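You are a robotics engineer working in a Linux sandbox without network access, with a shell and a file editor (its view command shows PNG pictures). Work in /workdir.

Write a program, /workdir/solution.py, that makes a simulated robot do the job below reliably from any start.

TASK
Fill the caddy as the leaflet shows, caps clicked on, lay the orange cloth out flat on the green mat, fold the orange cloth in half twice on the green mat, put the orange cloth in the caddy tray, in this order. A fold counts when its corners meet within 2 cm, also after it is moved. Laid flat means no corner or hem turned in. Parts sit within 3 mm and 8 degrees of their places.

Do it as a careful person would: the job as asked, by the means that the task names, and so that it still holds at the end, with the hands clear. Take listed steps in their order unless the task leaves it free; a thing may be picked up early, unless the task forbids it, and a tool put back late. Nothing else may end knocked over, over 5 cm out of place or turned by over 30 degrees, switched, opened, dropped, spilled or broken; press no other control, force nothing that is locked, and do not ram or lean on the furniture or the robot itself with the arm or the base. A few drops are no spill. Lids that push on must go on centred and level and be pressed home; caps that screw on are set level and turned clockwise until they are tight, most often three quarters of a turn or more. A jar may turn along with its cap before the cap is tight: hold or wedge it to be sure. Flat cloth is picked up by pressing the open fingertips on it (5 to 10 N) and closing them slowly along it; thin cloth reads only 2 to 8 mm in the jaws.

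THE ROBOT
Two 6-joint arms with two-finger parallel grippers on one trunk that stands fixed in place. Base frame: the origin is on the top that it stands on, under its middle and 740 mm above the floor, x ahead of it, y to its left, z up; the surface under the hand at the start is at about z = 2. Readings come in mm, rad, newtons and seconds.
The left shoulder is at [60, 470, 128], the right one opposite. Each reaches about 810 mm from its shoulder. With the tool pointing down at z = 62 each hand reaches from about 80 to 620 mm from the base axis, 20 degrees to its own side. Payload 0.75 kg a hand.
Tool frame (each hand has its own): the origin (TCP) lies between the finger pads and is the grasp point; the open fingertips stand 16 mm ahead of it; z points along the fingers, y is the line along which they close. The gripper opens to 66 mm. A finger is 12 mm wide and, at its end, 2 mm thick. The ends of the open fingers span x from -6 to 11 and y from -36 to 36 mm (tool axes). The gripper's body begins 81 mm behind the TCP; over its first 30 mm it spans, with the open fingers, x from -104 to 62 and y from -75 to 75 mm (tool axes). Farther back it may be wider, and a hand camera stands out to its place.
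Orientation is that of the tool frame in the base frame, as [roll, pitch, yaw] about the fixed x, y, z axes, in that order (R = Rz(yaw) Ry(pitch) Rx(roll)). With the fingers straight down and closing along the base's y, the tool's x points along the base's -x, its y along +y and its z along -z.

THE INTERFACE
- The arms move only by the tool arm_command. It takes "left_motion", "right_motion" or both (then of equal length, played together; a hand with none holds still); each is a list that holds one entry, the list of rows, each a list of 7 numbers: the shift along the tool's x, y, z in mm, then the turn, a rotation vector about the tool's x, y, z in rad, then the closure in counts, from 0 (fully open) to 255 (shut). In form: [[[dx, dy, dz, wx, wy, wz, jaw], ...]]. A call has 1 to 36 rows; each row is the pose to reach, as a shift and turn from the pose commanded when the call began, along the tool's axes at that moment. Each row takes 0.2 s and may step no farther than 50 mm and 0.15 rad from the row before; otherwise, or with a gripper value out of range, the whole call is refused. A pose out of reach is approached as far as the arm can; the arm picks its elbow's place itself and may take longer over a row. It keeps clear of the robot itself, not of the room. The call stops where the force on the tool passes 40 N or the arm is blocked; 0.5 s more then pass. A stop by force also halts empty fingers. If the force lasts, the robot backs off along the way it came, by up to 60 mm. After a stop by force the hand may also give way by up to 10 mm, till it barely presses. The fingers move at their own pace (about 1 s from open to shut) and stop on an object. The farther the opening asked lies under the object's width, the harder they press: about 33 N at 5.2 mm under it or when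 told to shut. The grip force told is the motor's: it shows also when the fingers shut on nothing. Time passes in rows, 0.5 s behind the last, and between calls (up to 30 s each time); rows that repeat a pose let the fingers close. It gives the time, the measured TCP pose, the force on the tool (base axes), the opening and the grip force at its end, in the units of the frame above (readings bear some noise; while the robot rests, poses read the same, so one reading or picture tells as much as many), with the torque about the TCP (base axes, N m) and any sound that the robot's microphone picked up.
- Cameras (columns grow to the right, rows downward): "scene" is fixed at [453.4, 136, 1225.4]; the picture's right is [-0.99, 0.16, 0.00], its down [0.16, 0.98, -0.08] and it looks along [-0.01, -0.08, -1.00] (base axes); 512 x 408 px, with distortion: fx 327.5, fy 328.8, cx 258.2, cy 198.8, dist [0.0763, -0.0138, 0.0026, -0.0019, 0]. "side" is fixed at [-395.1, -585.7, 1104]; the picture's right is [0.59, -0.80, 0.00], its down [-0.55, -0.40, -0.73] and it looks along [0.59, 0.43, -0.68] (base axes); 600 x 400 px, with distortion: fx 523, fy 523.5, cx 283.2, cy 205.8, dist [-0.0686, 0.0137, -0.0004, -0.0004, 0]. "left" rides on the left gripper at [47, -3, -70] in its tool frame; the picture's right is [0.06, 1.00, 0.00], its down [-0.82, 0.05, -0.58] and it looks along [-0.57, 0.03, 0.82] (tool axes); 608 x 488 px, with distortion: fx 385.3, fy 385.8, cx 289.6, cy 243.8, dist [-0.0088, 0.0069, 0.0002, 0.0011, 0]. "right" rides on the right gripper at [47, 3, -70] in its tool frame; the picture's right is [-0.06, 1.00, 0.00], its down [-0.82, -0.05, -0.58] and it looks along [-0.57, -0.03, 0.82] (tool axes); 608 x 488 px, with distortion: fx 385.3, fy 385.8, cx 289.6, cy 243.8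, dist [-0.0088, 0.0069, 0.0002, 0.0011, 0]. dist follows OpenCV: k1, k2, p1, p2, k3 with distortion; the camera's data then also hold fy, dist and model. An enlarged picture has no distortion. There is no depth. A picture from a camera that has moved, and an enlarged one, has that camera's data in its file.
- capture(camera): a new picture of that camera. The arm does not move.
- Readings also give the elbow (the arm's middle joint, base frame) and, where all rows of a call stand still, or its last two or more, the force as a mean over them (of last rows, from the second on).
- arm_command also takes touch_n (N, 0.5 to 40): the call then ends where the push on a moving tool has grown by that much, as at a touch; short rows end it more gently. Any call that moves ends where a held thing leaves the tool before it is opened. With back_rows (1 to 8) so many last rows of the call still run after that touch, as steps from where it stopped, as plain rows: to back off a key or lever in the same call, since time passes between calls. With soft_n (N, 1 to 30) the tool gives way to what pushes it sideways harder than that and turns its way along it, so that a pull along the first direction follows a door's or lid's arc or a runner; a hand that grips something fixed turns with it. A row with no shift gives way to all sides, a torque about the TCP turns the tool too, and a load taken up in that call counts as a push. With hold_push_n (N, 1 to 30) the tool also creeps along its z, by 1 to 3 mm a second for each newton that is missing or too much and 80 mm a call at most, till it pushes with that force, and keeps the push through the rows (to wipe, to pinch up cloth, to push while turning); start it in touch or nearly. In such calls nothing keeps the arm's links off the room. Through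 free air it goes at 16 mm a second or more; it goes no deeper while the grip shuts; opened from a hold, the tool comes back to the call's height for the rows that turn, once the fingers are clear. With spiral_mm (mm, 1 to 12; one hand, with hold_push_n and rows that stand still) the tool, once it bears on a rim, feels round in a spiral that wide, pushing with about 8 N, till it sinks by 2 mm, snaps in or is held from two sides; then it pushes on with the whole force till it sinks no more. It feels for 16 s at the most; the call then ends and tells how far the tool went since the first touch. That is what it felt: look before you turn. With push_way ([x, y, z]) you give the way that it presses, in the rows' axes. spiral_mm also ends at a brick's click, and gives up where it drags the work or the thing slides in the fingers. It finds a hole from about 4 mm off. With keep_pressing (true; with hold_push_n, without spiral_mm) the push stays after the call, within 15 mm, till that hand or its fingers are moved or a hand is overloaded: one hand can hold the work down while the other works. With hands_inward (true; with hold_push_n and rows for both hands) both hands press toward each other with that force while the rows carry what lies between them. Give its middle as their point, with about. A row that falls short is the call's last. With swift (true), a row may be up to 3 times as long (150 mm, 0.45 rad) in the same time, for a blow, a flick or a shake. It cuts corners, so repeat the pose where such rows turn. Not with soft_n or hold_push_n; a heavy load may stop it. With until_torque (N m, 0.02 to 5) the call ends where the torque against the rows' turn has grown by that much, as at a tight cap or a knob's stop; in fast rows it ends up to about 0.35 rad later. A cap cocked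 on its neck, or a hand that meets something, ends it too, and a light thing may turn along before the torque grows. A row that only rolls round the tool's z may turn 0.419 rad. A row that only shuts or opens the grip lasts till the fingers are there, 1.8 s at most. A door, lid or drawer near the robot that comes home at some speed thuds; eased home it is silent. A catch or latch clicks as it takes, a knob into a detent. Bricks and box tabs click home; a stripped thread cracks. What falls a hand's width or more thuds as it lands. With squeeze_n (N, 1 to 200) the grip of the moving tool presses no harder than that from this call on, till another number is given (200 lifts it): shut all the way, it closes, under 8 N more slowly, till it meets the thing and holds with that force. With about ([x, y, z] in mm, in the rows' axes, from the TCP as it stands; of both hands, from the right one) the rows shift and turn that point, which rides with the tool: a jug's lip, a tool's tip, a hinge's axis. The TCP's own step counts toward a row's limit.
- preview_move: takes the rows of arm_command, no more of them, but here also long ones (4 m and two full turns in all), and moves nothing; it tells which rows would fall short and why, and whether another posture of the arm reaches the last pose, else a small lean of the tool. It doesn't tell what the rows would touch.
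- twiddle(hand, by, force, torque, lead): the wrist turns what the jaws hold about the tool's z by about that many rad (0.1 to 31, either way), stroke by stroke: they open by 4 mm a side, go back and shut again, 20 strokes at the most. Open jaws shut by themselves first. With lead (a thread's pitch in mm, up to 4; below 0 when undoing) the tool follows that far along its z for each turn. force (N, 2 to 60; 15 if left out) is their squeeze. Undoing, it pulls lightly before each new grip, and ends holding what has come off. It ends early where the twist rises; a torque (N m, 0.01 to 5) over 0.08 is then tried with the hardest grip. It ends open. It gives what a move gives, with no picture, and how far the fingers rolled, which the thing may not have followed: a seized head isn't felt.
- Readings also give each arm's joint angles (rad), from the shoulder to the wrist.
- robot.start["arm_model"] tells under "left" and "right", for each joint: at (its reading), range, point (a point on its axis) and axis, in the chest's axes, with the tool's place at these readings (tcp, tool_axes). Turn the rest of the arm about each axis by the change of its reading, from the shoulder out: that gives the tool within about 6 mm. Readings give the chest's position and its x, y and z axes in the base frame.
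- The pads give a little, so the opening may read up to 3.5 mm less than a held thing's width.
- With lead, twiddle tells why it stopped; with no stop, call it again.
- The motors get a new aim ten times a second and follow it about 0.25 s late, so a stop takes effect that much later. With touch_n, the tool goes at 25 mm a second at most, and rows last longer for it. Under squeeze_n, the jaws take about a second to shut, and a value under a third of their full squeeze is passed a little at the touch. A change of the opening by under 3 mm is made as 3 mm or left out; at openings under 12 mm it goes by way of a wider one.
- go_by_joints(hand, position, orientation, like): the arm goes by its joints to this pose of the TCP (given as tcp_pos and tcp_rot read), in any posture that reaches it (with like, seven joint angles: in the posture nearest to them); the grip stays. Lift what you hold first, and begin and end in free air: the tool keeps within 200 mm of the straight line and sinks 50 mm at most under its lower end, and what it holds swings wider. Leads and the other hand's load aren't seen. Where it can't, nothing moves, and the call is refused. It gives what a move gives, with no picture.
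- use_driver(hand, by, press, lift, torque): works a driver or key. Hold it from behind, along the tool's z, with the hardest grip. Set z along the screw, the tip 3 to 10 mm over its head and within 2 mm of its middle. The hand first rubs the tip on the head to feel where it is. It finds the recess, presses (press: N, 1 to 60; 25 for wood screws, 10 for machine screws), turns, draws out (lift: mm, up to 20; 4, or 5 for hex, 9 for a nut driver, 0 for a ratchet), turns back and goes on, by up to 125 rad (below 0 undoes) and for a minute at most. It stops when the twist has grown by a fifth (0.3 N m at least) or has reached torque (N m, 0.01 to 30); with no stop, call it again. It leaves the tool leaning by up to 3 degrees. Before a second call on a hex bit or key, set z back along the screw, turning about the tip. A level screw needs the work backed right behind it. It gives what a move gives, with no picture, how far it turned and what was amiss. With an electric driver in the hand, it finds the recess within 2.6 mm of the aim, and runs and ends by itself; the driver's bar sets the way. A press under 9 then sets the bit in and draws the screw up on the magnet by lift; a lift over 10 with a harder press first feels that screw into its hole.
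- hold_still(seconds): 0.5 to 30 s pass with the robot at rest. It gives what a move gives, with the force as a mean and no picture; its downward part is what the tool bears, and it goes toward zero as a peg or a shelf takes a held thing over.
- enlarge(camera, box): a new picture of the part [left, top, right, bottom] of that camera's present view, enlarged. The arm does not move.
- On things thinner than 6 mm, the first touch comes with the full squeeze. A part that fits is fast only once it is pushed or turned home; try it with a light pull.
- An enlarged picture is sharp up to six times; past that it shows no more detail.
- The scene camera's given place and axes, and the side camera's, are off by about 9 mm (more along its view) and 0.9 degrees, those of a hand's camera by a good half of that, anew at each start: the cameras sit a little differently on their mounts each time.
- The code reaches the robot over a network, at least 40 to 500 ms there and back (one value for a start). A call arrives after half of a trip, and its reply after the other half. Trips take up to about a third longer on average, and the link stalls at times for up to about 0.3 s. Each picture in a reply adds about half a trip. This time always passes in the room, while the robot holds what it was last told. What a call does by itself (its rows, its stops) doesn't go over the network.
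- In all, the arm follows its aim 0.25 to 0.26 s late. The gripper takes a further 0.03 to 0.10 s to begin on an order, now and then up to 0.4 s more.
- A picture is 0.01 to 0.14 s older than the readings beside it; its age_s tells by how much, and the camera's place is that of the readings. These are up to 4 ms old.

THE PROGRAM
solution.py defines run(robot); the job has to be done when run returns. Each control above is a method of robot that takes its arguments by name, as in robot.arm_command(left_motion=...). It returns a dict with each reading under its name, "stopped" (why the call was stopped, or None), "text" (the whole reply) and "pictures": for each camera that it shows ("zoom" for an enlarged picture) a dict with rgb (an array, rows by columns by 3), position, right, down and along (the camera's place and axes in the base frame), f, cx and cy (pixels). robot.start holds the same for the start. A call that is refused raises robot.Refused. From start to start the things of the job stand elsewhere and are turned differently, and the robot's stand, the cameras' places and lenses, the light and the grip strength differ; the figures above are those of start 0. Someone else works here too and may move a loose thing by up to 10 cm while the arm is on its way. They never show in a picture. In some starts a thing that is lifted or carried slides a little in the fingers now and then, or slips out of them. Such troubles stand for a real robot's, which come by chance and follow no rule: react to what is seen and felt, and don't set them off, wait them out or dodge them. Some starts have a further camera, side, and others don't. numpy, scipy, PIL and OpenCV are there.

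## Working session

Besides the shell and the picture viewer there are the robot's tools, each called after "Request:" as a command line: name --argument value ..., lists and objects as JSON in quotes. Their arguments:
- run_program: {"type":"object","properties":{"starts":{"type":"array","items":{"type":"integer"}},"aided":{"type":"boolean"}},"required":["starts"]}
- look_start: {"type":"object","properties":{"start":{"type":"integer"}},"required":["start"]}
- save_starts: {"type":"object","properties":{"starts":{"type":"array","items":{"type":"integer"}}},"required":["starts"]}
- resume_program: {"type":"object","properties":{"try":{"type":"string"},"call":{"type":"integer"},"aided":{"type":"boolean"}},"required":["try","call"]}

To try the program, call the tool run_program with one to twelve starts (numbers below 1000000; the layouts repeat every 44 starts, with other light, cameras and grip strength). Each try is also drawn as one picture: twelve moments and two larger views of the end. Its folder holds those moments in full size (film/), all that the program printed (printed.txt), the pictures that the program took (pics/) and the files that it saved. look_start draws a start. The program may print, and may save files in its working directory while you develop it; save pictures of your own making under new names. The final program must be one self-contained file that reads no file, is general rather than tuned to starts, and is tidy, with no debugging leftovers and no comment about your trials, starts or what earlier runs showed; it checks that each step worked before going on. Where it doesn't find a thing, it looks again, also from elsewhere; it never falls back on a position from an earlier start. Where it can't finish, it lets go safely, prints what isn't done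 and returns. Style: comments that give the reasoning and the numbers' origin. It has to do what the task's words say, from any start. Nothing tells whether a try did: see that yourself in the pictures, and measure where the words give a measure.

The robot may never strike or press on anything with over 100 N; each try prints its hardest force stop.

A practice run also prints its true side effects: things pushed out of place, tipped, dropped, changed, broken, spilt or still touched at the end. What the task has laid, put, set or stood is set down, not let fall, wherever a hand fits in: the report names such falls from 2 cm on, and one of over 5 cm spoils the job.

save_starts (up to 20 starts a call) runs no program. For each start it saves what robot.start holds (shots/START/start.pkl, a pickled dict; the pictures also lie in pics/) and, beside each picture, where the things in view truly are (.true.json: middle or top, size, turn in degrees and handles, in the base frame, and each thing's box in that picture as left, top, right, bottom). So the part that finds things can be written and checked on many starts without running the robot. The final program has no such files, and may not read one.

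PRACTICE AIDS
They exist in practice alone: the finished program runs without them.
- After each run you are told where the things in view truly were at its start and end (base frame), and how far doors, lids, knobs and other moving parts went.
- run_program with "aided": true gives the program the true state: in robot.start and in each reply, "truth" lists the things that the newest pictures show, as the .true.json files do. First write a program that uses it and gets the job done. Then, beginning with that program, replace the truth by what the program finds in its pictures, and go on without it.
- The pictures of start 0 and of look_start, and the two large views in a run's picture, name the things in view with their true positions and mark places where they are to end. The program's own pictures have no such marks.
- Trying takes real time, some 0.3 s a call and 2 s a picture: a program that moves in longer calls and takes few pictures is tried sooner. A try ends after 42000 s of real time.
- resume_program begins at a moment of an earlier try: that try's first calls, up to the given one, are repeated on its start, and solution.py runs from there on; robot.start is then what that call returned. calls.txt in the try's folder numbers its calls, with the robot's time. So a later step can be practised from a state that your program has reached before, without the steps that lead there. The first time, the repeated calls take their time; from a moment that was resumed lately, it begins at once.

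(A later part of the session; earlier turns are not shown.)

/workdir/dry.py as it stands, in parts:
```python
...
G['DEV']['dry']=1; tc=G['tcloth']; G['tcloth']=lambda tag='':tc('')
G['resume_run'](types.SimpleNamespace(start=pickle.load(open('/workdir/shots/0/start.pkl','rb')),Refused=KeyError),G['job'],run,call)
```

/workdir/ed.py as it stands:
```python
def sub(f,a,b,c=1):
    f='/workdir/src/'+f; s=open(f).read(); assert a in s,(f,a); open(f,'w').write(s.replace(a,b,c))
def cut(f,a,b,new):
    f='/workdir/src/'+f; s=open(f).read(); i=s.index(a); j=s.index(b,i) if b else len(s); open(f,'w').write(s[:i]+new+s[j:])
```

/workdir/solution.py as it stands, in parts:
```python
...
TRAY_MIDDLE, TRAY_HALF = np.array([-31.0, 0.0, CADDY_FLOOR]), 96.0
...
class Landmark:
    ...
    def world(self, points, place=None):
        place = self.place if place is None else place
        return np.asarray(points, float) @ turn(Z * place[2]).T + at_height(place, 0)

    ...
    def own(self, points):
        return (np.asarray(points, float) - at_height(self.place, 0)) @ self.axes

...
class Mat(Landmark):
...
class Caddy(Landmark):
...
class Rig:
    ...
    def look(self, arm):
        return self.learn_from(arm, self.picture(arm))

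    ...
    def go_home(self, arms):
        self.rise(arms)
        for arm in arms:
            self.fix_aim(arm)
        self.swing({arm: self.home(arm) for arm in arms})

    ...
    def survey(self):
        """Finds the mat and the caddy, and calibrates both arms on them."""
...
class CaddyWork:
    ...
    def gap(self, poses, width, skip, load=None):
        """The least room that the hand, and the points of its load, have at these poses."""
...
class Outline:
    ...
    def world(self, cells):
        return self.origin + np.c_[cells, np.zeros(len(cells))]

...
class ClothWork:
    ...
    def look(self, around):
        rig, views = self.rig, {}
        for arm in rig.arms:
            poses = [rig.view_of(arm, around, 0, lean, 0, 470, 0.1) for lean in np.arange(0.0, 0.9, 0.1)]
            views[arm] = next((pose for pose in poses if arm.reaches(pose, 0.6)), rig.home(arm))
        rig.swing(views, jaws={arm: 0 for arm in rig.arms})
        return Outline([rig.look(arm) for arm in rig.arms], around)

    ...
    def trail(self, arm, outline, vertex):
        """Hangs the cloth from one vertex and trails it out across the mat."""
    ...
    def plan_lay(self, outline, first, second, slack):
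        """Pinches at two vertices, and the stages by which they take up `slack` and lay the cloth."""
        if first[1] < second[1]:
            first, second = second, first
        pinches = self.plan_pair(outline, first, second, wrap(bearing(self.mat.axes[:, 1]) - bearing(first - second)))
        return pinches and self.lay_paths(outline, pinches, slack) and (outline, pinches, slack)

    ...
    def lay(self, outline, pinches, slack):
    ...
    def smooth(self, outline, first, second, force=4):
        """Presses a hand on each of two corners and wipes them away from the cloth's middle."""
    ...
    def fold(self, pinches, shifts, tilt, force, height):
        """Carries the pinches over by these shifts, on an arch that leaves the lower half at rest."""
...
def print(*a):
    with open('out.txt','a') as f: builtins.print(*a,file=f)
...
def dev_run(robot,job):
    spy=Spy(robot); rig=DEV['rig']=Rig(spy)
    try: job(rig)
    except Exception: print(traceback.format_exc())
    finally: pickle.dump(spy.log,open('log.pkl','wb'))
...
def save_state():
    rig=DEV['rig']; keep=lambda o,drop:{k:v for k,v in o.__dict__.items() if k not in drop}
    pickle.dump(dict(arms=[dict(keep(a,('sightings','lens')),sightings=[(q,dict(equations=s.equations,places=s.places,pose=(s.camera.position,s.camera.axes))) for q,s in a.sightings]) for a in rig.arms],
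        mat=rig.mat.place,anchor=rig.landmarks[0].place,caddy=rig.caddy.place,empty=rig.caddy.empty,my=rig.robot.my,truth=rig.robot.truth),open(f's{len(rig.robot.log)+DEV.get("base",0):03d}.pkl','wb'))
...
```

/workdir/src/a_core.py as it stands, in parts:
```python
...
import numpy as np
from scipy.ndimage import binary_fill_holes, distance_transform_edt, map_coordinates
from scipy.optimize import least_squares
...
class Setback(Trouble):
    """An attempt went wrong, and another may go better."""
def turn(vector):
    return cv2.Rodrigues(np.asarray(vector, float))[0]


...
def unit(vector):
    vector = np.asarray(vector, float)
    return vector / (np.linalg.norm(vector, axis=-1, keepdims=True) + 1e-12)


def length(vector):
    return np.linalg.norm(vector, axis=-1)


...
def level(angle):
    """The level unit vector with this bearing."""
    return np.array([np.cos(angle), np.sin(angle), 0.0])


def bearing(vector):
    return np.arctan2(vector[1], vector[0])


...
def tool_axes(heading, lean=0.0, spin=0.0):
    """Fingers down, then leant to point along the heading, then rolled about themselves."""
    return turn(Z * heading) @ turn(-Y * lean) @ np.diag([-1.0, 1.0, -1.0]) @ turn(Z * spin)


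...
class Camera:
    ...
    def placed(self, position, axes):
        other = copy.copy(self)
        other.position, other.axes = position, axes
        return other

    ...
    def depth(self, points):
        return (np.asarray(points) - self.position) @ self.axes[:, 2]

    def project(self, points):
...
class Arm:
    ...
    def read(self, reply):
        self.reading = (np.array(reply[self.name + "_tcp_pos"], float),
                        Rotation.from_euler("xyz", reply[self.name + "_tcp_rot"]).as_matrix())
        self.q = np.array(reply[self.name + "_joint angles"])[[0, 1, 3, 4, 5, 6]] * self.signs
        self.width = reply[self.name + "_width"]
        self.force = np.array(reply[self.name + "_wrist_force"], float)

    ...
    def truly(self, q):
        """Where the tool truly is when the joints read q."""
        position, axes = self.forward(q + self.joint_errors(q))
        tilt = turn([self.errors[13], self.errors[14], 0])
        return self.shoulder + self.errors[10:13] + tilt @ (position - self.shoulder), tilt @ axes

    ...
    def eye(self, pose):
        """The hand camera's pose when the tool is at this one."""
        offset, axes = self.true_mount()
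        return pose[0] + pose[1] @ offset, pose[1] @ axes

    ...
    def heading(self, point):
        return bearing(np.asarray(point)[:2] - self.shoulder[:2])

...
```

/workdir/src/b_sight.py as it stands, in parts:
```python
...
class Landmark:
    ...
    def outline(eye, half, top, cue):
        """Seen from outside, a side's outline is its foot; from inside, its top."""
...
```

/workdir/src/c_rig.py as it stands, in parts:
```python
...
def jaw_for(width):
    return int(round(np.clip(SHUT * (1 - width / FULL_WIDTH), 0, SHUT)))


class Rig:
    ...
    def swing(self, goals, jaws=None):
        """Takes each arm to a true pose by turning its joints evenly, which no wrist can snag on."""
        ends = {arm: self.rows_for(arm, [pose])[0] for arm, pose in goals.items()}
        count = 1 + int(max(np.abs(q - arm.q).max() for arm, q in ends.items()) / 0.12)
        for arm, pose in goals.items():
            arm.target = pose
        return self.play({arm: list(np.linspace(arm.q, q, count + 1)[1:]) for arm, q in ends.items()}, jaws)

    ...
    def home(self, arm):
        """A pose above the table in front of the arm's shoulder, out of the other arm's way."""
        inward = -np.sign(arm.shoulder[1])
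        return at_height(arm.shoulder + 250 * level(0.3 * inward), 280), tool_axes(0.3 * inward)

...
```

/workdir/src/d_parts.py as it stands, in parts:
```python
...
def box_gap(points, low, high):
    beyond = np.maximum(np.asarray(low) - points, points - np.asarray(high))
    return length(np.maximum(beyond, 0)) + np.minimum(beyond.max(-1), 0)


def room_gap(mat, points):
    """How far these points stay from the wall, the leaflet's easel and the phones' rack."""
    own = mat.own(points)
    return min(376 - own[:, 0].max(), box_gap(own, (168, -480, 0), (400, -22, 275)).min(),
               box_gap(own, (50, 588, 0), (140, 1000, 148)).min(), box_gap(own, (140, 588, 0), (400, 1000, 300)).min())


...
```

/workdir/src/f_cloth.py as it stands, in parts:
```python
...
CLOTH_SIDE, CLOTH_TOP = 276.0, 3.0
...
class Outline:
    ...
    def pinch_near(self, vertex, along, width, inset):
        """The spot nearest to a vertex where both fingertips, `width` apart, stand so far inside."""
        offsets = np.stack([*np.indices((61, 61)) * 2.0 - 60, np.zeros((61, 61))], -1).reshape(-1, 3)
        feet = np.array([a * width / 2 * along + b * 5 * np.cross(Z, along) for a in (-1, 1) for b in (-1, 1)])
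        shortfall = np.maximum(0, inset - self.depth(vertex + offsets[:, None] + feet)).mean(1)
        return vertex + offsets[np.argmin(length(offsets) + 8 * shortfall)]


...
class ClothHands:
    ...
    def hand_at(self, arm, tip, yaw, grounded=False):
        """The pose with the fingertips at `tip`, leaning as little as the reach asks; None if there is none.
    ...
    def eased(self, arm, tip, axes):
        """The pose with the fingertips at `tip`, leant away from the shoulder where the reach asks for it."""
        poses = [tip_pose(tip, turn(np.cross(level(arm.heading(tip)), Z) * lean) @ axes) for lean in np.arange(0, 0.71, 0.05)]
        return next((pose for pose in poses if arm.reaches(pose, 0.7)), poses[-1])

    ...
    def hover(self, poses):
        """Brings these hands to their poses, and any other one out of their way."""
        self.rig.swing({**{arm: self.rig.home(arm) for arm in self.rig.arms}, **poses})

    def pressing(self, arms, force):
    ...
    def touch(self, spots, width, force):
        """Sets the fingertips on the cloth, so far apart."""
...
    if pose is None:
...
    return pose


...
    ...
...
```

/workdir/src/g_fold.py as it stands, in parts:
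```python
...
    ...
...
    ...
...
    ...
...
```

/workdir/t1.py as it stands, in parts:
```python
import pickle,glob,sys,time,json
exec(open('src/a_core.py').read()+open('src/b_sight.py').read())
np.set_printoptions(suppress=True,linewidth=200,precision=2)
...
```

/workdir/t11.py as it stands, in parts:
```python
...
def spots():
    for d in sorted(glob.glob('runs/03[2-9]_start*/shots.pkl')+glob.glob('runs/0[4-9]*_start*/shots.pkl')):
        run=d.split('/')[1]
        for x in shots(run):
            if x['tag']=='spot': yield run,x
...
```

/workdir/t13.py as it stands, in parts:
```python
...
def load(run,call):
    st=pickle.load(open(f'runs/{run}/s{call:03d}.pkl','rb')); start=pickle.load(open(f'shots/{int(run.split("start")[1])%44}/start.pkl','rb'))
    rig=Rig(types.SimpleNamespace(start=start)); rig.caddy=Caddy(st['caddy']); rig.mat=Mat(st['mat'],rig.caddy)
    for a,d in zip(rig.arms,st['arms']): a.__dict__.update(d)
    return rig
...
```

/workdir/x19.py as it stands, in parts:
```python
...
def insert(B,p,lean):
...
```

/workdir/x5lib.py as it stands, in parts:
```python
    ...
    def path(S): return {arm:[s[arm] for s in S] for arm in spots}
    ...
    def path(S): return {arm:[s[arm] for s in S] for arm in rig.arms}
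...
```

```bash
        return [arm for arm in spots if arm.width < HELD]

    def wipe(self, arm, spot, shift, width):
        """Pushes the top layer along under lightly pressed fingertips, until they have truly gone that far."""
        self.touch({arm: spot}, width, 3)
        start, way = tip_of(arm), unit(shift)
        for lag in (3, 0, 0):
            missing = (shift + start - tip_of(arm)) @ way
            if missing > 2.5:
                self.slide({arm: ((missing + lag) * way, arm.jaw)}, 3)
        self.note("wiped %.0f" % ((tip_of(arm) - start) @ way))
        self.lift([arm], 35)

    def lift(self, arms, height):
        for arm in arms:
            arm.target = None
        self.rig.move({arm: [self.eased(arm, tip_of(arm) + height * Z, arm.pose[1])] for arm in arms}, speed=120, free=False)
        for arm in arms:
            self.rig.fix_aim(arm)

    def let_go(self):
        """Sets down what a hand still holds of the cloth, and takes both hands away."""
        rig = self.rig
        holding = [arm for arm in rig.arms if arm.jaw == SHUT and arm.width > HELD and tip_of(arm)[2] > 30]
        if holding:
            paths = {}
            for arm in holding:
                # It is put down where it hangs if that is over the mat, or else at the mat's nearest part.
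                place = self.mat.world(np.clip(self.mat.own(tip_of(arm)), (-140, -200, 0), (110, 120, 0)))
                paths[arm] = [self.eased(arm, at_height(place, z), arm.pose[1]) for z in (max(tip_of(arm)[2], 60), 25)]
                arm.target = None
            rig.move(paths, speed=120, free=False)
        rig.stay({arm: jaw_for(max(arm.width, 30)) for arm in rig.arms}, rows=2)
        rig.go_home(rig.arms)


# ---------------------------------------------------------------------------
# Laying the cloth out flat.
#
# Hung from anywhere, a cloth has a corner lowest.  So a heap is trailed out by one hand, which
# bares a corner.  Then both hands lift the two likeliest corners, draw them apart and lay the cloth
# down again, until they have had two neighbours.  The last wrinkles are wiped out.
# ---------------------------------------------------------------------------

class Pinch:
    """One fingertip stays at `anchor`, and the other comes to it from `anchor + PINCH_WIDTH * out`."""

    def __init__(self, hands, arm, anchor, out, yaw, vertex):
        self.hands, self.arm, self.anchor, self.out, self.yaw, self.vertex = hands, arm, anchor, out, yaw, vertex

    def moved(self, anchor, angle=0.0):
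        return Pinch(self.hands, self.arm, anchor, turn(Z * angle) @ self.out, self.yaw + angle, self.vertex)

    def open_pose(self, height=0.0, grounded=True):
        return self.hands.hand_at(self.arm, self.anchor + self.out * PINCH_WIDTH / 2 + Z * height, self.yaw, grounded)

    def pose(self, height=0.0, grounded=False):
        return self.hands.hand_at(self.arm, self.anchor + Z * height, self.yaw, grounded)


def needed(pose):
    if pose is None:
        raise Setback("a hand has no room there")
    return pose


class Flattening(ClothHands):
    def __init__(self, rig):
        super().__init__(rig)
        # The cloth is laid toward the robot, and as near to its middle line as the caddy leaves room for.
        self.spot = self.mat.world([-15, min(25, self.mat.own(rig.caddy.world([0, 0, 0]))[1] - 295), CLOTH_TOP])
        # The pinches last let go of, and the way that they led the cloth.
        self.released, self.led = [], None

    def plan_pinch(self, arm, outline, vertex, out, angle=0.0):
        """The fingers close along `out`, or as near to that as there is room.

        Of the two yaws that do so, the hand takes the one that suits a later turn by `angle`.
        """
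        own = arm.heading(vertex.place) - angle / 2
        for twist in (0, 0.25, -0.25, 0.5, -0.5, 0.75, -0.75):
            along = turn(Z * twist) @ out
            anchor = outline.pinch_near(vertex.place, along, PINCH_WIDTH, 7) - along * PINCH_WIDTH / 2
            pinch = Pinch(self, arm, anchor, along, own + wrap(2 * (bearing(along) + np.pi / 2 - own)) / 2, vertex)
            if pinch.open_pose(0) and pinch.open_pose(110, False) and pinch.pose(0, True) and pinch.pose(40):
                return pinch
        return None

    def take(self, pinches):
        """Each hand pinches up its vertex, after a look from close by; one that misses tries farther in."""
        rig = self.rig
        self.hover({p.arm: p.open_pose(110, False) for p in pinches})
        for inset in (7, 10, 14):
            spots = {}
            for p in pinches:
                close = Outline([rig.picture(p.arm)], p.vertex.place, 110)
                near = close.rim[length(close.rim - p.vertex.place) < (20 if inset == 7 else 45)] if close.found else []
                if not len(near):
                    raise Setback("the cloth is not where it was")
                middle = close.pinch_near(near[np.argmax(near @ p.vertex.outward)], p.out, PINCH_WIDTH, inset)
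                p.anchor = middle - p.out * PINCH_WIDTH / 2
                spots[p.arm] = (middle, needed(p.open_pose())[1])
            self.touch(spots, PINCH_WIDTH, 6)
            self.slide({p.arm: (-(PINCH_WIDTH / 2 + DRAG_LAG) * p.out, SHUT) for p in pinches}, 6)
            self.note("shut")
            pinches = [p for p in pinches if p.arm.width < HELD]
            if not pinches:
                return
            self.lift([p.arm for p in pinches], 35)
            rig.move({p.arm: [needed(p.open_pose(110, False))] for p in pinches}, jaws={p.arm: 0 for p in pinches})
        raise Setback("the pinch missed the cloth")

    def release(self, pinches, lead, force=5):
        """Undoes the pinches: pressed fingers that open spread the ridge between them flat again."""
        arms = [p.arm for p in pinches]
        if force:
            self.rig.stay({arm: SHUT for arm in arms}, rows=2, **self.pressing(arms, force))
        self.slide({p.arm: ((PINCH_WIDTH / 2 + DRAG_LAG) * p.out, jaw_for(PINCH_WIDTH + 3)) for p in pinches}, force)
        self.note("open")
        self.lift(arms, 110)
        self.released, self.led = pinches, lead

    def trail(self, outline, vertices):
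        """The right hand hangs the cloth from one vertex and trails it out across the mat."""
        arm, way = self.rig.right, self.mat.axes[:, 1]
        for vertex in sorted(vertices, key=lambda v: -v.belief - length(v.place - outline.middle) / 200):
            options = [self.plan_pinch(arm, outline, vertex, turn(Z * angle) @ vertex.outward) for angle in (0.79, -0.79, 1.57)]
            if any(options):
                break
        else:
            raise Trouble("the cloth lies out of reach")
        pinch = min(filter(None, options), key=lambda p: length(p.anchor + p.out * PINCH_WIDTH / 2 - vertex.place))
        self.take([pinch])
        end = self.spot + 110 * way - 20 * X
        start = end - 420 * way
        stages = [(pinch.anchor, 40), ((pinch.anchor + start) / 2, 220), (start, 375),
                  (end - 230 * way, 170), (end - 40 * way, 15), (end, 8)]
        path = [needed(pinch.moved(place).pose(height)) for place, height in stages]
        self.rig.move({arm: path[:3]}, speed=160, rest=2, free=False)
        self.rig.move({arm: path[3:]}, speed=150, free=False)
        self.release([pinch.moved(end)], way, self.trail_force)

    def lay_paths(self, outline, pinches, span):
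        """Both hands' paths up to where the cloth hangs and down to where it lies, `span` apart by then."""
        line, middle = pinches[0].anchor - pinches[1].anchor, (pinches[0].anchor + pinches[1].anchor) / 2
        across = self.mat.axes[:, 1]
        angle = wrap(bearing(across) - bearing(line))
        # The hands lead and the cloth follows them, with the same face up as before.
        lead = self.mat.axes[:, 0] * np.sign((middle - outline.middle) @ np.cross(line, Z))
        # The left hand keeps to its place beside the caddy, however far the right one goes out.
        end = self.spot + (CLOTH_SIDE / 2 - 14) * lead + 100 * across
        start = end - (340 if lead[0] > 0 else 290) * lead

        def held(left, share, apart):
            places = left, left - apart * turn(Z * angle * share) @ unit(line)
            return [p.moved(place, angle * share) for p, place in zip(pinches, places)]

        stages = []
        for share in np.linspace(0, 1, 5):
            half = turn(Z * angle * share) @ line / 2
            place = middle + (start - length(line) / 2 * across - middle) * share
            stages.append((held(place + half, share, length(line)), min(280, 45 + 345 * share), False))
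        stages += [(held(place, 1, span), height, height < 20)
                   for place, height in ((start, 280), ((start + end) / 2, 115), (end - 35 * lead, 14), (end, 5))]
        paths = {p.arm: [needed(pair[k].pose(height, grounded)) for pair, height, grounded in stages]
                 for k, p in enumerate(pinches)}
        for p in stages[-1][0]:
            needed(p.open_pose())
        return paths, stages[-1][0], lead

    def plan_lay(self, outline, vertices):
        """Pinches at the two vertices most like neighbouring corners that the hands can manage."""
        offers = []
        for pair in itertools.permutations(vertices, 2):
            line = pair[0].place - pair[1].place
            angle = wrap(bearing(self.mat.axes[:, 1]) - bearing(line))
            if 165 < length(line) < 380 and abs(angle) < 1.9:
                aside = (outline.rim - pair[0].place) @ np.cross(Z, unit(line))
                # A corner's hem leads to its neighbour, and little cloth lies beyond the line between them.
                hem = max(v.belief * np.exp(-(1 - (v.hems @ unit(way)).max()) / 0.045) for v, way in zip(pair, (-line, line)))
                offers.append((100 * (pair[0].belief + pair[1].belief) + 60 * hem - min(aside.max(), -aside.min())
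                               - 0.5 * abs(length(line) - 270) - 20 * abs(angle)
                               - 150 * (pair[0].pinched and pair[1].pinched), pair, unit(line), angle))
        for worth, pair, line, angle in sorted(offers, key=lambda offer: -offer[0]):
            pinches = [self.plan_pinch(arm, outline, vertex, out, angle)
                       for arm, vertex, out in zip(self.rig.arms, pair, (line, -line))]
            if all(pinches) and length(pinches[0].anchor - pinches[1].anchor) > 120:
                try:
                    self.lay_paths(outline, pinches, 200)
                    self.note("pair %.0f" % worth, outline, pair)
                    return pinches
                except Setback:
                    pass
        return None

    def lay(self, outline, pinches):
        rig = self.rig
        self.take(pinches)
        paths = self.lay_paths(outline, pinches, 200)[0]
        rig.move({arm: path[:5] for arm, path in paths.items()}, speed=160, turning=0.8, rest=1, free=False)
        # The right hand creeps outward until the cloth between the hands is taut.
        rig.stay({rig.right: SHUT}, rows=2, hold_push_n=2, push_way=(rig.right.aim[1].T @ -self.mat.axes[:, 1]).tolist())
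        span = length(tip_of(rig.left) - tip_of(rig.right))
        self.note("taut %.0f of %.0f" % (span, length(pinches[0].anchor - pinches[1].anchor)))
        paths, ends, lead = self.lay_paths(outline, pinches, min(span - 2, 290))
        rig.move({arm: path[5:] for arm, path in paths.items()}, speed=130, free=False)
        self.note("laid")
        self.release(ends, lead)

    def smooth(self, outline):
        """Presses a hand on each end of a diagonal and wipes them apart; then the same on the other one."""
        rig = self.rig
        far_left, far_right, near_right, near_left = outline.corners(X)
        for corners in ((near_left, far_right), (far_left, near_right)):
            spots, orders = {}, {}
            for arm, corner in zip(rig.arms, corners):
                out = unit(corner - outline.middle)
                tip = outline.pinch_near(corner, np.cross(Z, out), self.wipe_width, 6)
                yaws = arm.heading(tip) + np.array([0, 0.4, -0.4, 0.8, -0.8, 1.2, -1.2])
                yaws = sorted(yaws, key=lambda yaw: abs(wrap(2 * (yaw - bearing(out)))))
                yaw = next((yaw for yaw in yaws if all(self.hand_at(arm, tip + step, yaw)
                                                       for step in (0 * Z, 30 * out, 110 * Z))), None)
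                spots[arm], orders[arm] = (tip, self.hand_at(arm, tip + 30 * out, needed(yaw))[1]), (30 * out, jaw_for(self.wipe_width))
            self.hover({arm: self.eased(arm, tip + 110 * Z, axes) for arm, (tip, axes) in spots.items()})
            self.touch(spots, self.wipe_width, 4)
            self.slide(orders, 4)
            self.note("wipe")
            self.lift(rig.arms, 110)

    def vertices(self, outline):
        """The outline's vertices, with what is known of them from the last move."""
        vertices = [Vertex(outline.rim, place) for place in outline.hull]
        if self.led is not None:
            last = min(vertices, key=lambda v: v.place @ self.led)
            last.belief = max(last.belief, 0.6)
        for p in self.released:
            distances = [length(v.place - p.anchor - PINCH_WIDTH * p.out) for v in vertices]
            if min(distances) < 45:
                vertex = vertices[np.argmin(distances)]
                vertex.belief, vertex.pinched = max(vertex.belief, 0.7 * p.vertex.belief), True
        self.released, self.led = [], None
        return vertices

    def is_flat(self, outline):
        """Four clean corners on the mat, a side's length apart, with the whole cloth spread between them."""
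        corners = outline.corners(X)
        sides = length(corners - np.roll(corners, 1, 0))
        flaws = [Vertex(outline.rim, corner).flaw for corner in corners]
        self.note("square %.3f sides %s flaws %s hidden %d" % (outline.area / CLOTH_SIDE ** 2, sides.round(), np.round(flaws, 1), outline.hidden))
        return (outline.area > 0.96 * CLOTH_SIDE ** 2 and sides.min() > CLOTH_SIDE - 11 and max(flaws) < 2
                and np.all(np.abs(self.mat.own(corners)[:, :2]) < MAT_HALF))

    def flatten(self, around):
        """Returns the outline of the cloth, flat on the mat."""
        smoothed = 0
        for _ in range(self.rounds):
            outline = self.find(around)
            around = outline.middle
            if self.is_flat(outline):
                return outline
            try:
                if outline.area > 0.87 * CLOTH_SIDE ** 2 and smoothed < 1:
                    smoothed += 1
                    self.note("smooth", outline)
                    self.smooth(outline)
                    continue
                smoothed, vertices = 0, self.vertices(outline)
                pinches = outline.area > 24000 and self.plan_lay(outline, vertices)
                if pinches:
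                    self.lay(outline, pinches)
                else:
                    self.note("trail", outline)
                    self.trail(outline, vertices)
                around = self.spot
            except Setback as setback:
                self.note("setback %s" % setback)
                self.let_go()
        raise Trouble("the cloth could not be laid flat")
EOF
cat > src/g_fold.py <<'EOF'


# ---------------------------------------------------------------------------
# Folding the cloth and putting it away.
#
# A cloth that hangs from the line of its fold has its halves level by their own weight.  So each
# fold is made by pinching both ends of that line, lifting, and laying the cloth down from its hems.
# ---------------------------------------------------------------------------

class Folding(Flattening):
    def __init__(self, rig):
        super().__init__(rig)
        # The folds are made as near to the robot's middle line as mat and caddy allow.
        self.middle = self.mat.world([-19, np.clip(-40 - self.mat.place[1], 0, 45), CLOTH_TOP])
        # The first fold is laid askew, so that each hand can lean in along the line of the second.
        self.askew = self.mat.axes @ level(-np.pi / 4)

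    def hang_and_lay(self, spots, end, lead, stages, stretch=0.0):
        """Lifts both pinches, turns their line across `lead`, and lays the cloth with that line at `end`.

        Stages are (distance still to go, height, tilt of the fingers toward the cloth that trails).
        """
        rig = self.rig
        tips = [spots[arm][0] for arm in rig.arms]
        middle, half = np.mean(tips, 0), at_height(tips[0] - tips[1], 0) / 2
        half += unit(half) * stretch / 2
        angle = wrap(2 * (bearing(lead) + np.pi / 2 - bearing(half))) / 2

        def go(steps, **options):
            paths = {arm: [self.eased(arm, at_height(place, z) + side * turn(Z * angle * share) @ half,
                                      turn(np.cross(Z, lead) * tilt) @ turn(Z * angle * share) @ spots[arm][1])
                           for place, z, share, tilt in steps] for arm, side in zip(rig.arms, (1, -1))}
            rig.move(paths, speed=105, free=False, **options)

        steps = [(end - back * lead, z, 1, tilt) for back, z, tilt in stages]
        start, top, _, tilt = steps[0]
        go([(middle, 50, 0, 0), (middle + 0.15 * (start - middle), top - 5, 0, 0)], rest=1)
        go([((middle + start) / 2, top + 2, 0.5, tilt / 2), steps[0]], rest=3)
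        self.note("hang")
        go(steps[1:])
        self.note("laid")
        # The fingers open only so far that they slip off the ridge, and leave along their own line.
        rig.stay({arm: jaw_for(16) for arm in rig.arms}, rows=3)
        go([(end + 22 * lead, 35, 1, steps[-1][3]), (end + 25 * lead, 110, 1, steps[-1][3] / 2)])
        for arm in rig.arms:
            rig.fix_aim(arm)

    def pinch_edge(self, arm, point, inward, axes, width):
        """Pinches the cloth along its edge, 11 mm inside, after a look from close by; returns the spot."""
        for extra in (0, 3, 6):
            point = Outline([self.rig.picture(arm)], point, 120).edge(point, inward)
            if not self.pinch({arm: (point + (11 + extra / 2) * inward, axes)}, width + extra):
                return tip_of(arm), axes
            self.lift([arm], 35)
            self.rig.move({arm: [drawn_back((point, axes), 100)]}, jaws={arm: 0})
        raise Setback("the pinch missed the cloth")

    def fold_first(self, outline):
        rig = self.rig
        far_left, far_right, near_right, near_left = outline.corners(X)
        ends = (far_left + near_left) / 2, (far_right + near_right) / 2
        inwards = unit(ends[1] - ends[0]), unit(ends[0] - ends[1])
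        spots = {arm: (outline.edge(end, inward) + 11 * inward, tool_axes(bearing(inward), 0.2))
                 for arm, end, inward in zip(rig.arms, ends, inwards)}
        self.hover({arm: drawn_back(spot, 110) for arm, spot in spots.items()})
        for arm, inward in zip(rig.arms, inwards):
            # The close look tells how far the hem is; where its middle is, the corners told better.
            tip, axes = spots[arm]
            spots[arm] = Outline([rig.picture(arm)], tip, 120).edge(tip - 11 * inward, inward, 12) + 11 * inward, axes
        if self.pinch(spots, 30):
            raise Setback("the pinch missed the cloth")
        self.hang_and_lay(spots, self.middle - 55 * self.askew, -self.askew,
                          [(162, 167, 0.4), (103, 96, 0.5), (35, 28, 0.6), (0, 11, 0.6)])

    def fold_second(self, outline):
        """One end of this fold lies on the first, where a pinch takes both layers.  At the other end it
        would take the top layer alone; so that is wiped back, and the lower one pinched, which carries it."""
        rig, left, right = self.rig, self.rig.left, self.rig.right
        far_left, far_right, near_right, near_left = outline.corners(self.askew)
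        closed, hems = (near_left + near_right) / 2, (far_left + far_right) / 2
        along = unit(hems - closed)
        closed, hems = outline.edge(closed, along), outline.edge(hems, -along)
        leaning, facing = tool_axes(bearing(along), 0.55), tool_axes(bearing(-along), 0.75)
        top = hems - 58 * along + Z
        self.hover({left: drawn_back((top, leaning), 110)})
        self.wipe(left, (top, leaning), -15 * along, 34)
        rig.swing({right: drawn_back((hems - 11 * along, facing), 110), left: tip_pose(top - 30 * along + 50 * Z, leaning)})
        spots = {right: self.pinch_edge(right, hems, -along, facing, 30)}
        self.wipe(left, (top - 21 * along, leaning), 13 * along, 40)
        rig.move({left: [drawn_back((closed, leaning), 90)]}, jaws={left: 0})
        spots[left] = self.pinch_edge(left, closed, along, leaning, 32)
        lead = self.mat.axes[:, 0]
        self.hang_and_lay(spots, self.middle + 35 * lead + 10 * Y, lead,
                          [(200, 165, 0.1), (185, 135, 0.2), (95, 95, 0.3), (30, 27, 0.3), (0, 12, 0.3)], 2)

    def is_folded(self, outline, along, size):
        """Whether the outline is a full rectangle of this size; a layer that is off would make it larger."""
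        measured = outline.box(along)[1]
        self.note("box %s fill %.3f hidden %d" % (measured.round(), outline.area / measured.prod(), outline.hidden), outline)
        return np.all(np.abs(measured - size) < self.fold_slack) and outline.area > 0.8 * measured.prod()

    def carry(self, outline):
        """The left hand scoops up the folded edge next to the caddy and draws the cloth over the rim."""
        rig, arm, caddy = self.rig, self.rig.left, self.rig.caddy
        axes, size = outline.box(X)
        way, depth, gap = axes[:, 1], 28, 10
        far_left, _, _, near_left = outline.corners(X)
        edge = outline.edge((far_left + near_left) / 2, -way)
        # The outer fingertip stands on the mat, the inner one on four layers.
        hand = turn(np.cross(Z, way) * 0.1) @ tool_axes(bearing(axes[:, 0]), 0.2)
        self.hover({arm: tip_pose(edge + 110 * Z, hand)})
        edge = Outline([rig.picture(arm)], edge, 120).edge(edge, -way, 20)
        self.touch({arm: (edge + (gap - depth) / 2 * way + 2 * Z, hand)}, depth + gap, 6)
        self.slide({arm: (-((depth + gap) / 2 + 4) * way, SHUT)}, 6)
        self.note("scoop")
        if arm.width < HELD:
            raise Setback("the fingers missed the cloth")
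        way = caddy.axes[:, 1]
        tray = at_height(caddy.world(TRAY_MIDDLE), 0)
        end = tray + (size[1] / 2 - depth + 10) * way

        def held(place, z, tilt):
            return tip_pose(at_height(place, z), turn(np.cross(Z, way) * tilt) @ tool_axes(caddy.place[2], 0.2))

        rig.move({arm: [held(tip_of(arm) + 15 * way, 28, 0.3), held(tray - 141 * way, 70, 0.5), held(tray - 66 * way, 70, 0.5),
                        held(end - 50 * way, 45, 0.4), held(end, 12, 0.3)]}, speed=90, free=False)
        self.note("in")
        rig.stay({arm: jaw_for(20)}, rows=3)
        rig.move({arm: [held(end + 5 * way, 60, 0.3), held(end, 150, 0)]}, speed=90, free=False)
        rig.fix_aim(arm)

    def fold(self, around):
        """Returns the outline of the cloth, folded twice.  A fold that came out badly is laid flat again."""
        for _ in range(self.fold_tries):
            outline = self.flatten(around)
            self.note("flat", outline)
            around = self.middle
            try:
                self.fold_first(outline)
                outline = self.find(around)
                if self.is_folded(outline, self.askew, (CLOTH_SIDE / 2, CLOTH_SIDE)):
                    self.fold_second(outline)
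                    outline = self.find(around - 30 * X)
                    if self.is_folded(outline, X, CLOTH_SIDE / 2):
                        return outline
            except Setback as setback:
                self.note("setback %s" % setback)
                self.let_go()
        raise Trouble("the cloth could not be folded neatly")
EOF
cat > src/devk.py <<'EOF'


# ---- dev: cloth notes ----
def _cnote(self,tag,o=None,pair=()):
    rig=self.rig; r=rig.robot
    if 'orange cloth' in r.truth:
        c=r.truth['orange cloth']; C=tw(c['own_corners']); t=f"{C.round().astype(int).tolist()} {c['lies_open']} {c['top_z']}"
    else: C=np.zeros((4,3)); t=''
    extra=' '.join('c%d:%.0f/%.2f'%(np.argmin(length(C-v.place)),length(C-v.place).min(),v.belief) for v in pair)
    print(f"K #{len(r.log)+DEV.get('base',0)} t={r.last.get('time_s',0):.0f} w={time.time()-r.t0:.0f} |{tag} {extra}| {[a.width for a in rig.arms]} |{t}")
    if o is not None and not DEV.get('dry'):
        n=len(r.log)+DEV.get('base',0); save_state()
        pickle.dump(dict(cams=[{k:v for k,v in c.__dict__.items() if k!="smooth"} for c in o.cameras],around=o.origin+330,C=C,mat=rig.mat.place,tag=tag,marks=[(v.place,v.place) for v in pair]),open(f'o{n:03d}.pkl','wb'))
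ClothHands.note=_cnote
Flattening.trail_force=0; Flattening.wipe_width=14; Flattening.rounds=12; Folding.fold_slack=40; Folding.fold_tries=1
EOF
cat > mk.sh <<'EOF'
#!/bin/bash
# usage: mk.sh xN.py  -> solution.py (dev build)
cat src/[a-z]_*.py src/dev.py src/devc.py src/devk.py "$@" > solution.py && python3 -c "import ast;ast.parse(open('solution.py').read())"
EOF
cat off.py | head -12; grep -n "MAT_HALF" src/b_sight.py | head -2; grep -n "class Landmark" -A22 src/b_sight.py | cut -c1-130; ls runs/029_start4 runs/028_start4 | grep pkl | tr '\n' ' '; cat dry3.py | head -30
```

```text
# offline helpers
import pickle,glob,sys,time,json,os
exec(''.join(open(f).read() for f in sorted(glob.glob('/workdir/src/[a-z]_*.py'))))
np.set_printoptions(suppress=True,linewidth=200,precision=1)
def pic(f):
    d=json.load(open(f[:-4]+'.json')); d['rgb']=cv2.imread(f)[...,::-1].copy(); return d
class Fake:
    def __init__(s,run):
        st=int(run.split('start')[1]); s.start=pickle.load(open(f'/workdir/shots/{st%44}/start.pkl','rb')); s.log=pickle.load(open(run+'/log.pkl','rb'))
        s.files=[f for f in sorted(glob.glob(run+'/pics/*.png')) if not os.path.basename(f).startswith('000_')]
        T=json.load(open(f'/workdir/shots/{st%44}/pics/000_scene.true.json')); T=T['things'] if isinstance(T,dict) else T
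        s.my=[t for t in T if t['name']=='green mat'][0]['top'][1]
8:MAT_HALF, MAT_TOP = np.array([175.0, 210.0]), 2.0
116:        rows = np.vstack(self.outline(self.own(eye), MAT_HALF, MAT_TOP, LESS_GREEN))
74:class Landmark:
75-    """A thing of known shape that lies on the table at place = (x, y, turn)."""
76-
77-    def __init__(self, place):
78-        self.place = np.array(place, float)
79-        self.loose = 0.2
80-
81-    @property
82-    def spread(self):
83-        """How far its true place may be from `place`."""
84-        return self.loose * np.array([1, 1, 1 / 200])
85-
86-    @property
87-    def axes(self):
88-        return turn(Z * self.place[2])
89-
90-    def world(self, points, place=None):
91-        place = self.place if place is None else place
92-        return np.asarray(points, float) @ turn(Z * place[2]).T + at_height(place, 0)
93-
94-    def world_edges(self, rows, place=None):
95-        return np.c_[self.world(rows[:, :3], place), rows[:, 3:6] @ self.axes.T, rows[:, 6:9] @ self.axes.T, rows[:, 9]]
96-
log.pkl o124.pkl o164.pkl s124.pkl s164.pkl log.pkl o167.pkl s167.pkl """kinematic dry run of the caddy work with perfect arms and sight: python3 dry3.py STARTS [q]"""
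import sys,os,types,builtins,pickle,time
sys.path.insert(0,'/workdir'); from lay import layout
src=open('/workdir/solution.py').read(); G={}; exec(src,G); globals().update(G); print=builtins.print
G['print']=print if len(sys.argv)<3 else (lambda *a:print(*a) if any(k in str(a[0]) for k in('Trace','setback','WARN')) else None)
os.makedirs('/tmp/dry',exist_ok=True); os.chdir('/tmp/dry')
def play(self,plans,jaws=None,free=True,**o):
    for arm,plan in plans.items():
        Q=np.array([arm.q]+list(plan)); st=np.abs(np.diff(Q,axis=0)).max(); arm.q=arm.goal=Q[-1]
        if Q[1:,2].min()<.34 or np.abs(Q[1:,4]).min()<.2 or st>.35: print('WARN',arm.name,(arm.pose[0]).round(),'elbow %.2f pitch %.2f step %.2f'%(Q[1:,2].min(),np.abs(Q[1:,4]).min(),st))
    return dict(stopped=None,text='')
def stay(s,jaws,rows=1,**k):
    s.heard.append('snap' if 'hold_push_n' in k else ''); s.left.width=2*CUR['part'].radius-1.5; return dict(stopped=None,text='',heard='snap')
CUR={}; Rig.play=play; Rig.stay=stay; Rig.fix_aim=lambda s,a:None; Rig.picture=lambda s,a:a.lens.placed(*a.eye(a.pose)); Rig.look=Rig.picture
def fs(part,views,feet): f=tpart(part)[0]; return at_height(f,round(f[2]/2)*2)
G['find_standing']=fs; G['find_well']=lambda c,w,r,cv:w; CaddyWork.spot=lambda s,p,c,r:CUR.update(part=p) or True; CaddyWork.check_load=lambda s,c:None; CaddyWork.look_for_caddy=lambda s:None
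nt=CaddyWork.note; O=[]
def note(B,tag,p,*a):
    if tag in('pick','put'): O.append(f"{p.name[:3] if tag=='pick' else '>'}{a[0].lean:.1f}/{a[0].gap:.0f}".replace('0.','.'))
    if tag=='setback': print(tag,p.name,*a)
CaddyWork.note=note
for s in (range(44) if sys.argv[1]=='all' else sys.argv[1].split(',')):
    D=layout(int(s)); my=D['green mat']['top'][1]; st=pickle.load(open(f'/workdir/shots/{s}/start.pkl','rb')); st['truth']=list(D.values()); O.clear(); t=time.time()
    def survey(rig): rig.caddy=Caddy((337,my+320,0)); rig.mat=Mat((374,my,0),rig.caddy); rig.landmarks=[rig.caddy,rig.mat]; rig.go_home(rig.arms)
    Rig.survey=survey; G['run'](types.SimpleNamespace(start=st,Refused=KeyError)); print(s,' '.join(O).replace(' >','>'),f'{time.time()-t:.0f}s')Traceback (most recent call last):
  File "<stdin>", line 3, in <module>
  File "/workdir/ed.py", line 2, in sub
    f='/workdir/src/'+f; s=open(f).read(); assert a in s,(f,a); open(f,'w').write(s.replace(a,b,c))
                           ~~~~^^^
FileNotFoundError: [Errno 2] No such file or directory: '/workdir/src/src/d_parts.py'
```

```bash
cd /workdir && python3 - <<'EOF'
import sys; sys.path.insert(0,'/workdir')
from ed import *
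sub('d_parts.py','''    own = mat.own(points)
    return min(376 - own[:, 0].max(), box_gap(own, (168, -480, 0), (400, -22, 275)).min(),
''','''    own = mat.own(points)
    # The leaflet leans back by 25 degrees; 19 are reckoned with.
    return min(376 - own[:, 0].max(), box_gap(own - 0.35 * own[:, 2:] * X, (168, -480, 0), (400, -22, 275)).min(),
''')
sub('a_core.py','distance_transform_edt, map_coordinates','distance_transform_edt, gaussian_filter1d, map_coordinates')
EOF
cat > x30.py <<'EOF'
def job(rig):
    r=rig.robot; r.quiet=True; rig.survey(); save_state(); rig.caddy.empty=set(); w=Folding(rig)
    k=int(abs(r.start['right_tcp_pos'][0])*10)
    w.trail_force=[0,5][k%2]; w.wipe_width=[14,30][k//2%2]; print('VARIANT',w.trail_force,w.wipe_width)
    o=w.fold(rig.mat.world([0,-330,0])); w.carry(o); o=w.look(rig.caddy.world(TRAY_MIDDLE)); w.note('end',o)
def run(robot): dev_run(robot,job)
EOF
cat > dry4.py <<'EOF'
"""kinematic dry run of the cloth work on synthetic pictures: python3 dry4.py [rims]"""
import sys,os,types,builtins,pickle,time,traceback
src=open('/workdir/solution.py').read(); G={}; exec(src,G); globals().update(G); print=builtins.print; G['print']=print
os.makedirs('/tmp/dry',exist_ok=True); os.chdir('/tmp/dry'); S={}
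def play(self,plans,jaws=None,free=True,**o):
    for arm,plan in plans.items():
        Q=np.array([arm.q]+list(plan)); st=np.abs(np.diff(Q,axis=0)).max(); arm.q=arm.goal=Q[-1]; g=[S['w'].gap(arm.truly(q)) for q in Q[1:]]
        if Q[1:,2].min()<.5 or np.abs(Q[1:,4]).min()<.2 or st>.35 or min(g)<6:
            print('  WARN',S['tag'],arm.name,(arm.truly(Q[1+np.argmin(g)])[0]).round(),'elbow %.2f pitch %.2f step %.2f gap %.0f'%(Q[1:,2].min(),np.abs(Q[1:,4]).min(),st,min(g)))
    if len(plans)==2:
        P=[np.array([a.truly(q)[0]+HAND[::7]@a.truly(q)[1].T for q in plan]) for a,plan in plans.items()]; d=length(P[0][:,:,None]-P[1][:,None]).min()
        if d<20: print('  HANDS',S['tag'],round(d))
    return dict(stopped=None,text='')
def picture(s,a):
    c=a.lens.placed(*a.eye(a.pose)); im=np.zeros((488,608,3),np.uint8); im[:]=(70,150,90); cv2.fillPoly(im,[c.project(S['poly'][c.depth(S['poly'])>30]).astype(np.int32)],(220,130,40)); c.rgb=im; return c
def send(s,rows,**k):
    for a,r in rows.items():
        if 'push_way' in k and abs((a.aim[1]@k['push_way'])[2])<.5: continue
    return dict(stopped=None,text='')
Arm.width=property(lambda s:2.,lambda s,v:None); Rig.play=play; Rig.send=send; Rig.fix_aim=lambda s,a:None; Rig.settle=lambda *a,**k:None; Rig.picture=picture; Rig.look=picture
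def note(s,tag,o=None,pair=()):
    S['tag']=tag[:12]
    if pair: S['pair']=tag+' '+' '.join('c%d:%.0f/%.2f'%(np.argmin(length(S['C']-v.place)),length(S['C']-v.place).min(),v.belief) for v in pair)
ClothHands.note=note
def rect(c,u,a,b):
    v=np.cross(Z,u); K=[c+u*a/2*i+v*b/2*j for i,j in((1,1),(1,-1),(-1,-1),(-1,1),(1,1))]; return np.vstack([np.linspace(K[k],K[k+1],30) for k in range(4)])
def make(my):
    rig=Rig(types.SimpleNamespace(start=pickle.load(open('/workdir/shots/0/start.pkl','rb')),Refused=KeyError)); rig.caddy=Caddy((337,my+320,0)); rig.mat=Mat((374,my,0),rig.caddy)
    S['tag']='home'; w=S['w']=Folding(rig); rig.go_home(rig.arms); return rig,w
def attempt(name,f):
    S['tag']=name
    try: f()
    except Trouble as e: print('  TROUBLE',name,S['tag'],e)
if len(sys.argv)==1:
  for my in (-40,-90,-140):
    rig,w=make(my)
    for dx,a in ((0,0),(18,.12),(-18,-.12)):
        print(my,dx,a); S['poly']=rect(w.spot+dx*X,level(a),276,276); S['C']=S['poly'][:120:30]; o=w.look(w.spot); attempt('smooth',lambda:w.smooth(o)); attempt('fold1',lambda:w.fold_first(o))
        attempt('lay',lambda:w.lay(o,w.plan_lay(o,w.vertices(o))))
        S['poly']=rect(w.middle+dx/2*X,turn(Z*a/2)@w.askew,140,276); o=w.look(w.middle); attempt('fold2',lambda:w.fold_second(o))
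        S['poly']=rect(w.middle-34*X+13*Y+dx/2*X,level(a/2),140,140); o=w.look(w.middle); attempt('carry',lambda:w.carry(o)); attempt('trail',lambda:w.trail(o,w.vertices(o)))
else:
  for f,rim,V,area,C,tag in pickle.load(open('/workdir/cache_o.pkl','rb')):
    rig,w=make(round(pickle.load(open('/workdir/'+f,'rb'))['mat'][1]/50+.8)*50-40); S['poly']=rim; S['C']=C; S['pair']='trail'; o=w.look(rim.mean(0)); t=time.time(); vs=w.vertices(o)
    pp=area>24000 and w.plan_lay(o,vs); print(f[5:-4].replace('_start',':'),area//1000,S['pair'],'%.1fs'%(time.time()-t) if time.time()-t>2 else '')
    attempt('go',lambda:w.lay(o,pp) if pp else w.trail(o,vs))
EOF
./mk.sh x30.py && python3 dry4.py 2>&1 | head -60
```

```text
-40 0 0
  TROUBLE smooth smooth a hand has no room there
  WARN hang left [400.  96.  24.] elbow 0.82 pitch 0.34 step 0.14 gap 4
  WARN laid left [392. 103.  36.] elbow 1.59 pitch 0.35 step 0.23 gap 3
  WARN scoop left [306. 337.  28.] elbow 1.63 pitch 0.48 step 0.13 gap -11
  WARN in left [306. 339.  44.] elbow 2.14 pitch 0.57 step 0.13 gap -3
-40 18 0.12
  TROUBLE smooth smooth a hand has no room there
  WARN hang left [399.  95.  24.] elbow 0.82 pitch 0.34 step 0.14 gap 5
  WARN laid left [392. 103.  36.] elbow 1.59 pitch 0.35 step 0.23 gap 4
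  WARN wiped 0 right [ 471. -133.   97.] elbow 0.77 pitch 1.74 step 0.11 gap -4
  WARN scoop left [306. 337.  28.] elbow 1.62 pitch 0.48 step 0.14 gap -11
  WARN in left [306. 339.  44.] elbow 2.14 pitch 0.57 step 0.13 gap -3
-40 -18 -0.12
  HANDS wipe 14
  WARN hang left [399.  95.  24.] elbow 0.82 pitch 0.34 step 0.14 gap 5
  WARN laid left [392. 103.  36.] elbow 1.59 pitch 0.35 step 0.23 gap 4
  HANDS pair 218 4
  WARN scoop left [306. 337.  28.] elbow 1.65 pitch 0.48 step 0.12 gap -11
  WARN in left [306. 339.  44.] elbow 2.14 pitch 0.57 step 0.13 gap -3
-90 0 0
  TROUBLE smooth smooth a hand has no room there
  WARN hang left [411.  78.  33.] elbow 0.87 pitch 0.34 step 0.14 gap -9
  WARN laid left [391.  98.  36.] elbow 1.57 pitch 0.35 step 0.22 gap -5
  WARN scoop left [306. 287.  28.] elbow 1.61 pitch 0.45 step 0.13 gap -11
  WARN in left [306. 289.  44.] elbow 2.05 pitch 0.52 step 0.12 gap -3
-90 18 0.12
  TROUBLE smooth smooth a hand has no room there
  WARN hang left [412.  78.  33.] elbow 0.87 pitch 0.34 step 0.14 gap -9
  WARN laid left [392.  98.  36.] elbow 1.57 pitch 0.35 step 0.22 gap -5
  WARN wiped 0 right [ 471. -139.   97.] elbow 0.80 pitch 1.74 step 0.11 gap -4
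  WARN scoop left [306. 287.  28.] elbow 1.60 pitch 0.45 step 0.14 gap -11
  WARN in left [306. 289.  44.] elbow 2.05 pitch 0.52 step 0.12 gap -3
-90 -18 -0.12
  WARN hang left [412.  78.  33.] elbow 0.87 pitch 0.34 step 0.14 gap -9
  WARN laid left [391.  98.  36.] elbow 1.57 pitch 0.35 step 0.22 gap -5
  HANDS pair 225 2
  TROUBLE lay pair 225 the cloth is not where it was
  WARN scoop left [306. 287.  28.] elbow 1.63 pitch 0.45 step 0.12 gap -11
  WARN in left [306. 289.  44.] elbow 2.05 pitch 0.52 step 0.12 gap -3
-140 0 0
  TROUBLE smooth smooth a hand has no room there
  WARN hang left [411.  28.  33.] elbow 0.76 pitch 0.36 step 0.19 gap -9
  WARN laid left [391.  48.  36.] elbow 1.39 pitch 0.37 step 0.17 gap -5
  WARN scoop left [306. 237.  28.] elbow 1.38 pitch 0.44 step 0.15 gap -11
  WARN in left [306. 238.  44.] elbow 1.93 pitch 0.50 step 0.10 gap -3
-140 18 0.12
  TROUBLE smooth smooth a hand has no room there
  WARN hang left [412.  28.  33.] elbow 0.76 pitch 0.36 step 0.19 gap -9
  WARN laid left [391.  48.  36.] elbow 1.39 pitch 0.37 step 0.17 gap -5
  WARN wiped 0 right [ 471. -188.   97.] elbow 0.98 pitch 1.74 step 0.11 gap -4
  WARN scoop left [306. 237.  28.] elbow 1.36 pitch 0.44 step 0.16 gap -11
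  WARN in left [306. 239.  44.] elbow 1.93 pitch 0.50 step 0.10 gap -3
-140 -18 -0.12
  WARN hang left [411.  27.  33.] elbow 0.76 pitch 0.36 step 0.19 gap -10
  WARN laid left [391.  48.  36.] elbow 1.39 pitch 0.37 step 0.17 gap -5
  WARN scoop left [306. 237.  28.] elbow 1.39 pitch 0.44 step 0.14 gap -11
  WARN in left [306. 239.  44.] elbow 1.93 pitch 0.50 step 0.10 gap -3
```

```bash
cd /workdir && python3 - <<'EOF'
import sys; sys.path.insert(0,'/workdir')
from ed import *
sub('f_cloth.py','''        """Brings these hands to their poses, and any other one out of their way."""
        self.rig.swing({**{arm: self.rig.home(arm) for arm in self.rig.arms}, **poses})
''','''        """Brings these hands to their poses, the left one first, and any other one out of their way."""
        rig = self.rig
        rig.swing({rig.left: poses.get(rig.left) or rig.home(rig.left), rig.right: rig.home(rig.right)})
        if rig.right in poses:
            rig.swing({rig.right: poses[rig.right]})
''')
cut('f_cloth.py','''            spots, orders = {}, {}
            for arm, corner in zip(rig.arms, corners):''','''            self.touch(spots, self.wipe_width, 4)''','''            spots, orders = {}, {}
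            for arm, corner in zip(rig.arms, corners):
                out = unit(corner - outline.middle)
                # The fingertips stand side by side across the diagonal, or as nearly so as there is room.
                for yaw in sorted(arm.heading(corner) + np.arange(-1.6, 1.61, 0.2), key=lambda a: abs(np.sin(a - bearing(out)))):
                    tip = outline.pinch_near(corner, level(yaw + np.pi / 2), self.wipe_width, 6)
                    poses = [self.hand_at(arm, tip + step, yaw, True) for step in (25 * out, 0 * Z, 60 * Z)]
                    if all(poses):
                        break
                spots[arm], orders[arm] = (tip, needed(all(poses) and poses[0])[1]), (30 * out, jaw_for(self.wipe_width))
            self.hover({arm: self.eased(arm, tip + 110 * Z, axes) for arm, (tip, axes) in spots.items()})
''')
sub('f_cloth.py','''    if pose is None:
        raise Setback("a hand''','''    if not pose:
        raise Setback("a hand''')
sub('f_cloth.py','pinches[1].anchor) > 120:','pinches[1].anchor) > 140:')
sub('g_fold.py','[-19, np.clip(-40 - self.mat.place[1], 0, 45), CLOTH_TOP]','[-26, np.clip(-50 - self.mat.place[1], -10, 25), CLOTH_TOP]')
sub('g_fold.py','''tool_axes(bearing(inward), 0.2))
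                 for arm, end, inward in zip(rig.arms, ends, inwards)}''','''tool_axes(bearing(inward), lean))
                 for arm, end, inward, lean in zip(rig.arms, ends, inwards, (0.1, 0.2))}''')
sub('g_fold.py','self.middle + 35 * lead + 10 * Y','self.middle + 42 * lead + 10 * Y')
EOF
sed -i 's/self.middle-34\*X/self.middle-27*X/; s/w.middle-34\*X/w.middle-27*X/' dry4.py; sed -i "s/or min(g)<6:/or (min(g)<6 and S['tag'] not in('scoop','in')):/" dry4.py; grep -n "self.touch(spots, self.wipe_width" src/f_cloth.py; ./mk.sh x30.py && python3 dry4.py 2>&1 | head -50
```

```text
446:            self.touch(spots, self.wipe_width, 4)
-40 0 0
  TROUBLE smooth smooth a hand has no room there
-40 18 0.12
  TROUBLE smooth smooth a hand has no room there
  WARN wiped 0 right [ 464. -144.   97.] elbow 0.89 pitch 1.73 step 0.12 gap 4
-40 -18 -0.12
-90 0 0
  TROUBLE smooth smooth a hand has no room there
  WARN hang left [403.  56.  33.] elbow 0.87 pitch 0.28 step 0.15 gap 1
-90 18 0.12
  TROUBLE smooth smooth a hand has no room there
  WARN hang left [404.  57.  33.] elbow 0.87 pitch 0.28 step 0.15 gap 1
  WARN wiped 0 right [ 464. -159.   97.] elbow 0.94 pitch 1.73 step 0.12 gap 3
-90 -18 -0.12
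  WARN hang left [404.  57.  33.] elbow 0.87 pitch 0.28 step 0.15 gap 1
  TROUBLE lay pair 225 the cloth is not where it was
-140 0 0
  TROUBLE smooth smooth a hand has no room there
  WARN hang left [404.   7.  33.] elbow 0.75 pitch 0.36 step 0.18 gap 1
-140 18 0.12
  TROUBLE smooth smooth a hand has no room there
  WARN hang left [403.   6.  33.] elbow 0.75 pitch 0.36 step 0.18 gap 1
  WARN wiped 0 right [ 464. -209.   97.] elbow 1.09 pitch 1.73 step 0.12 gap 3
-140 -18 -0.12
  WARN hang left [403.   6.  33.] elbow 0.75 pitch 0.36 step 0.18 gap 1
```

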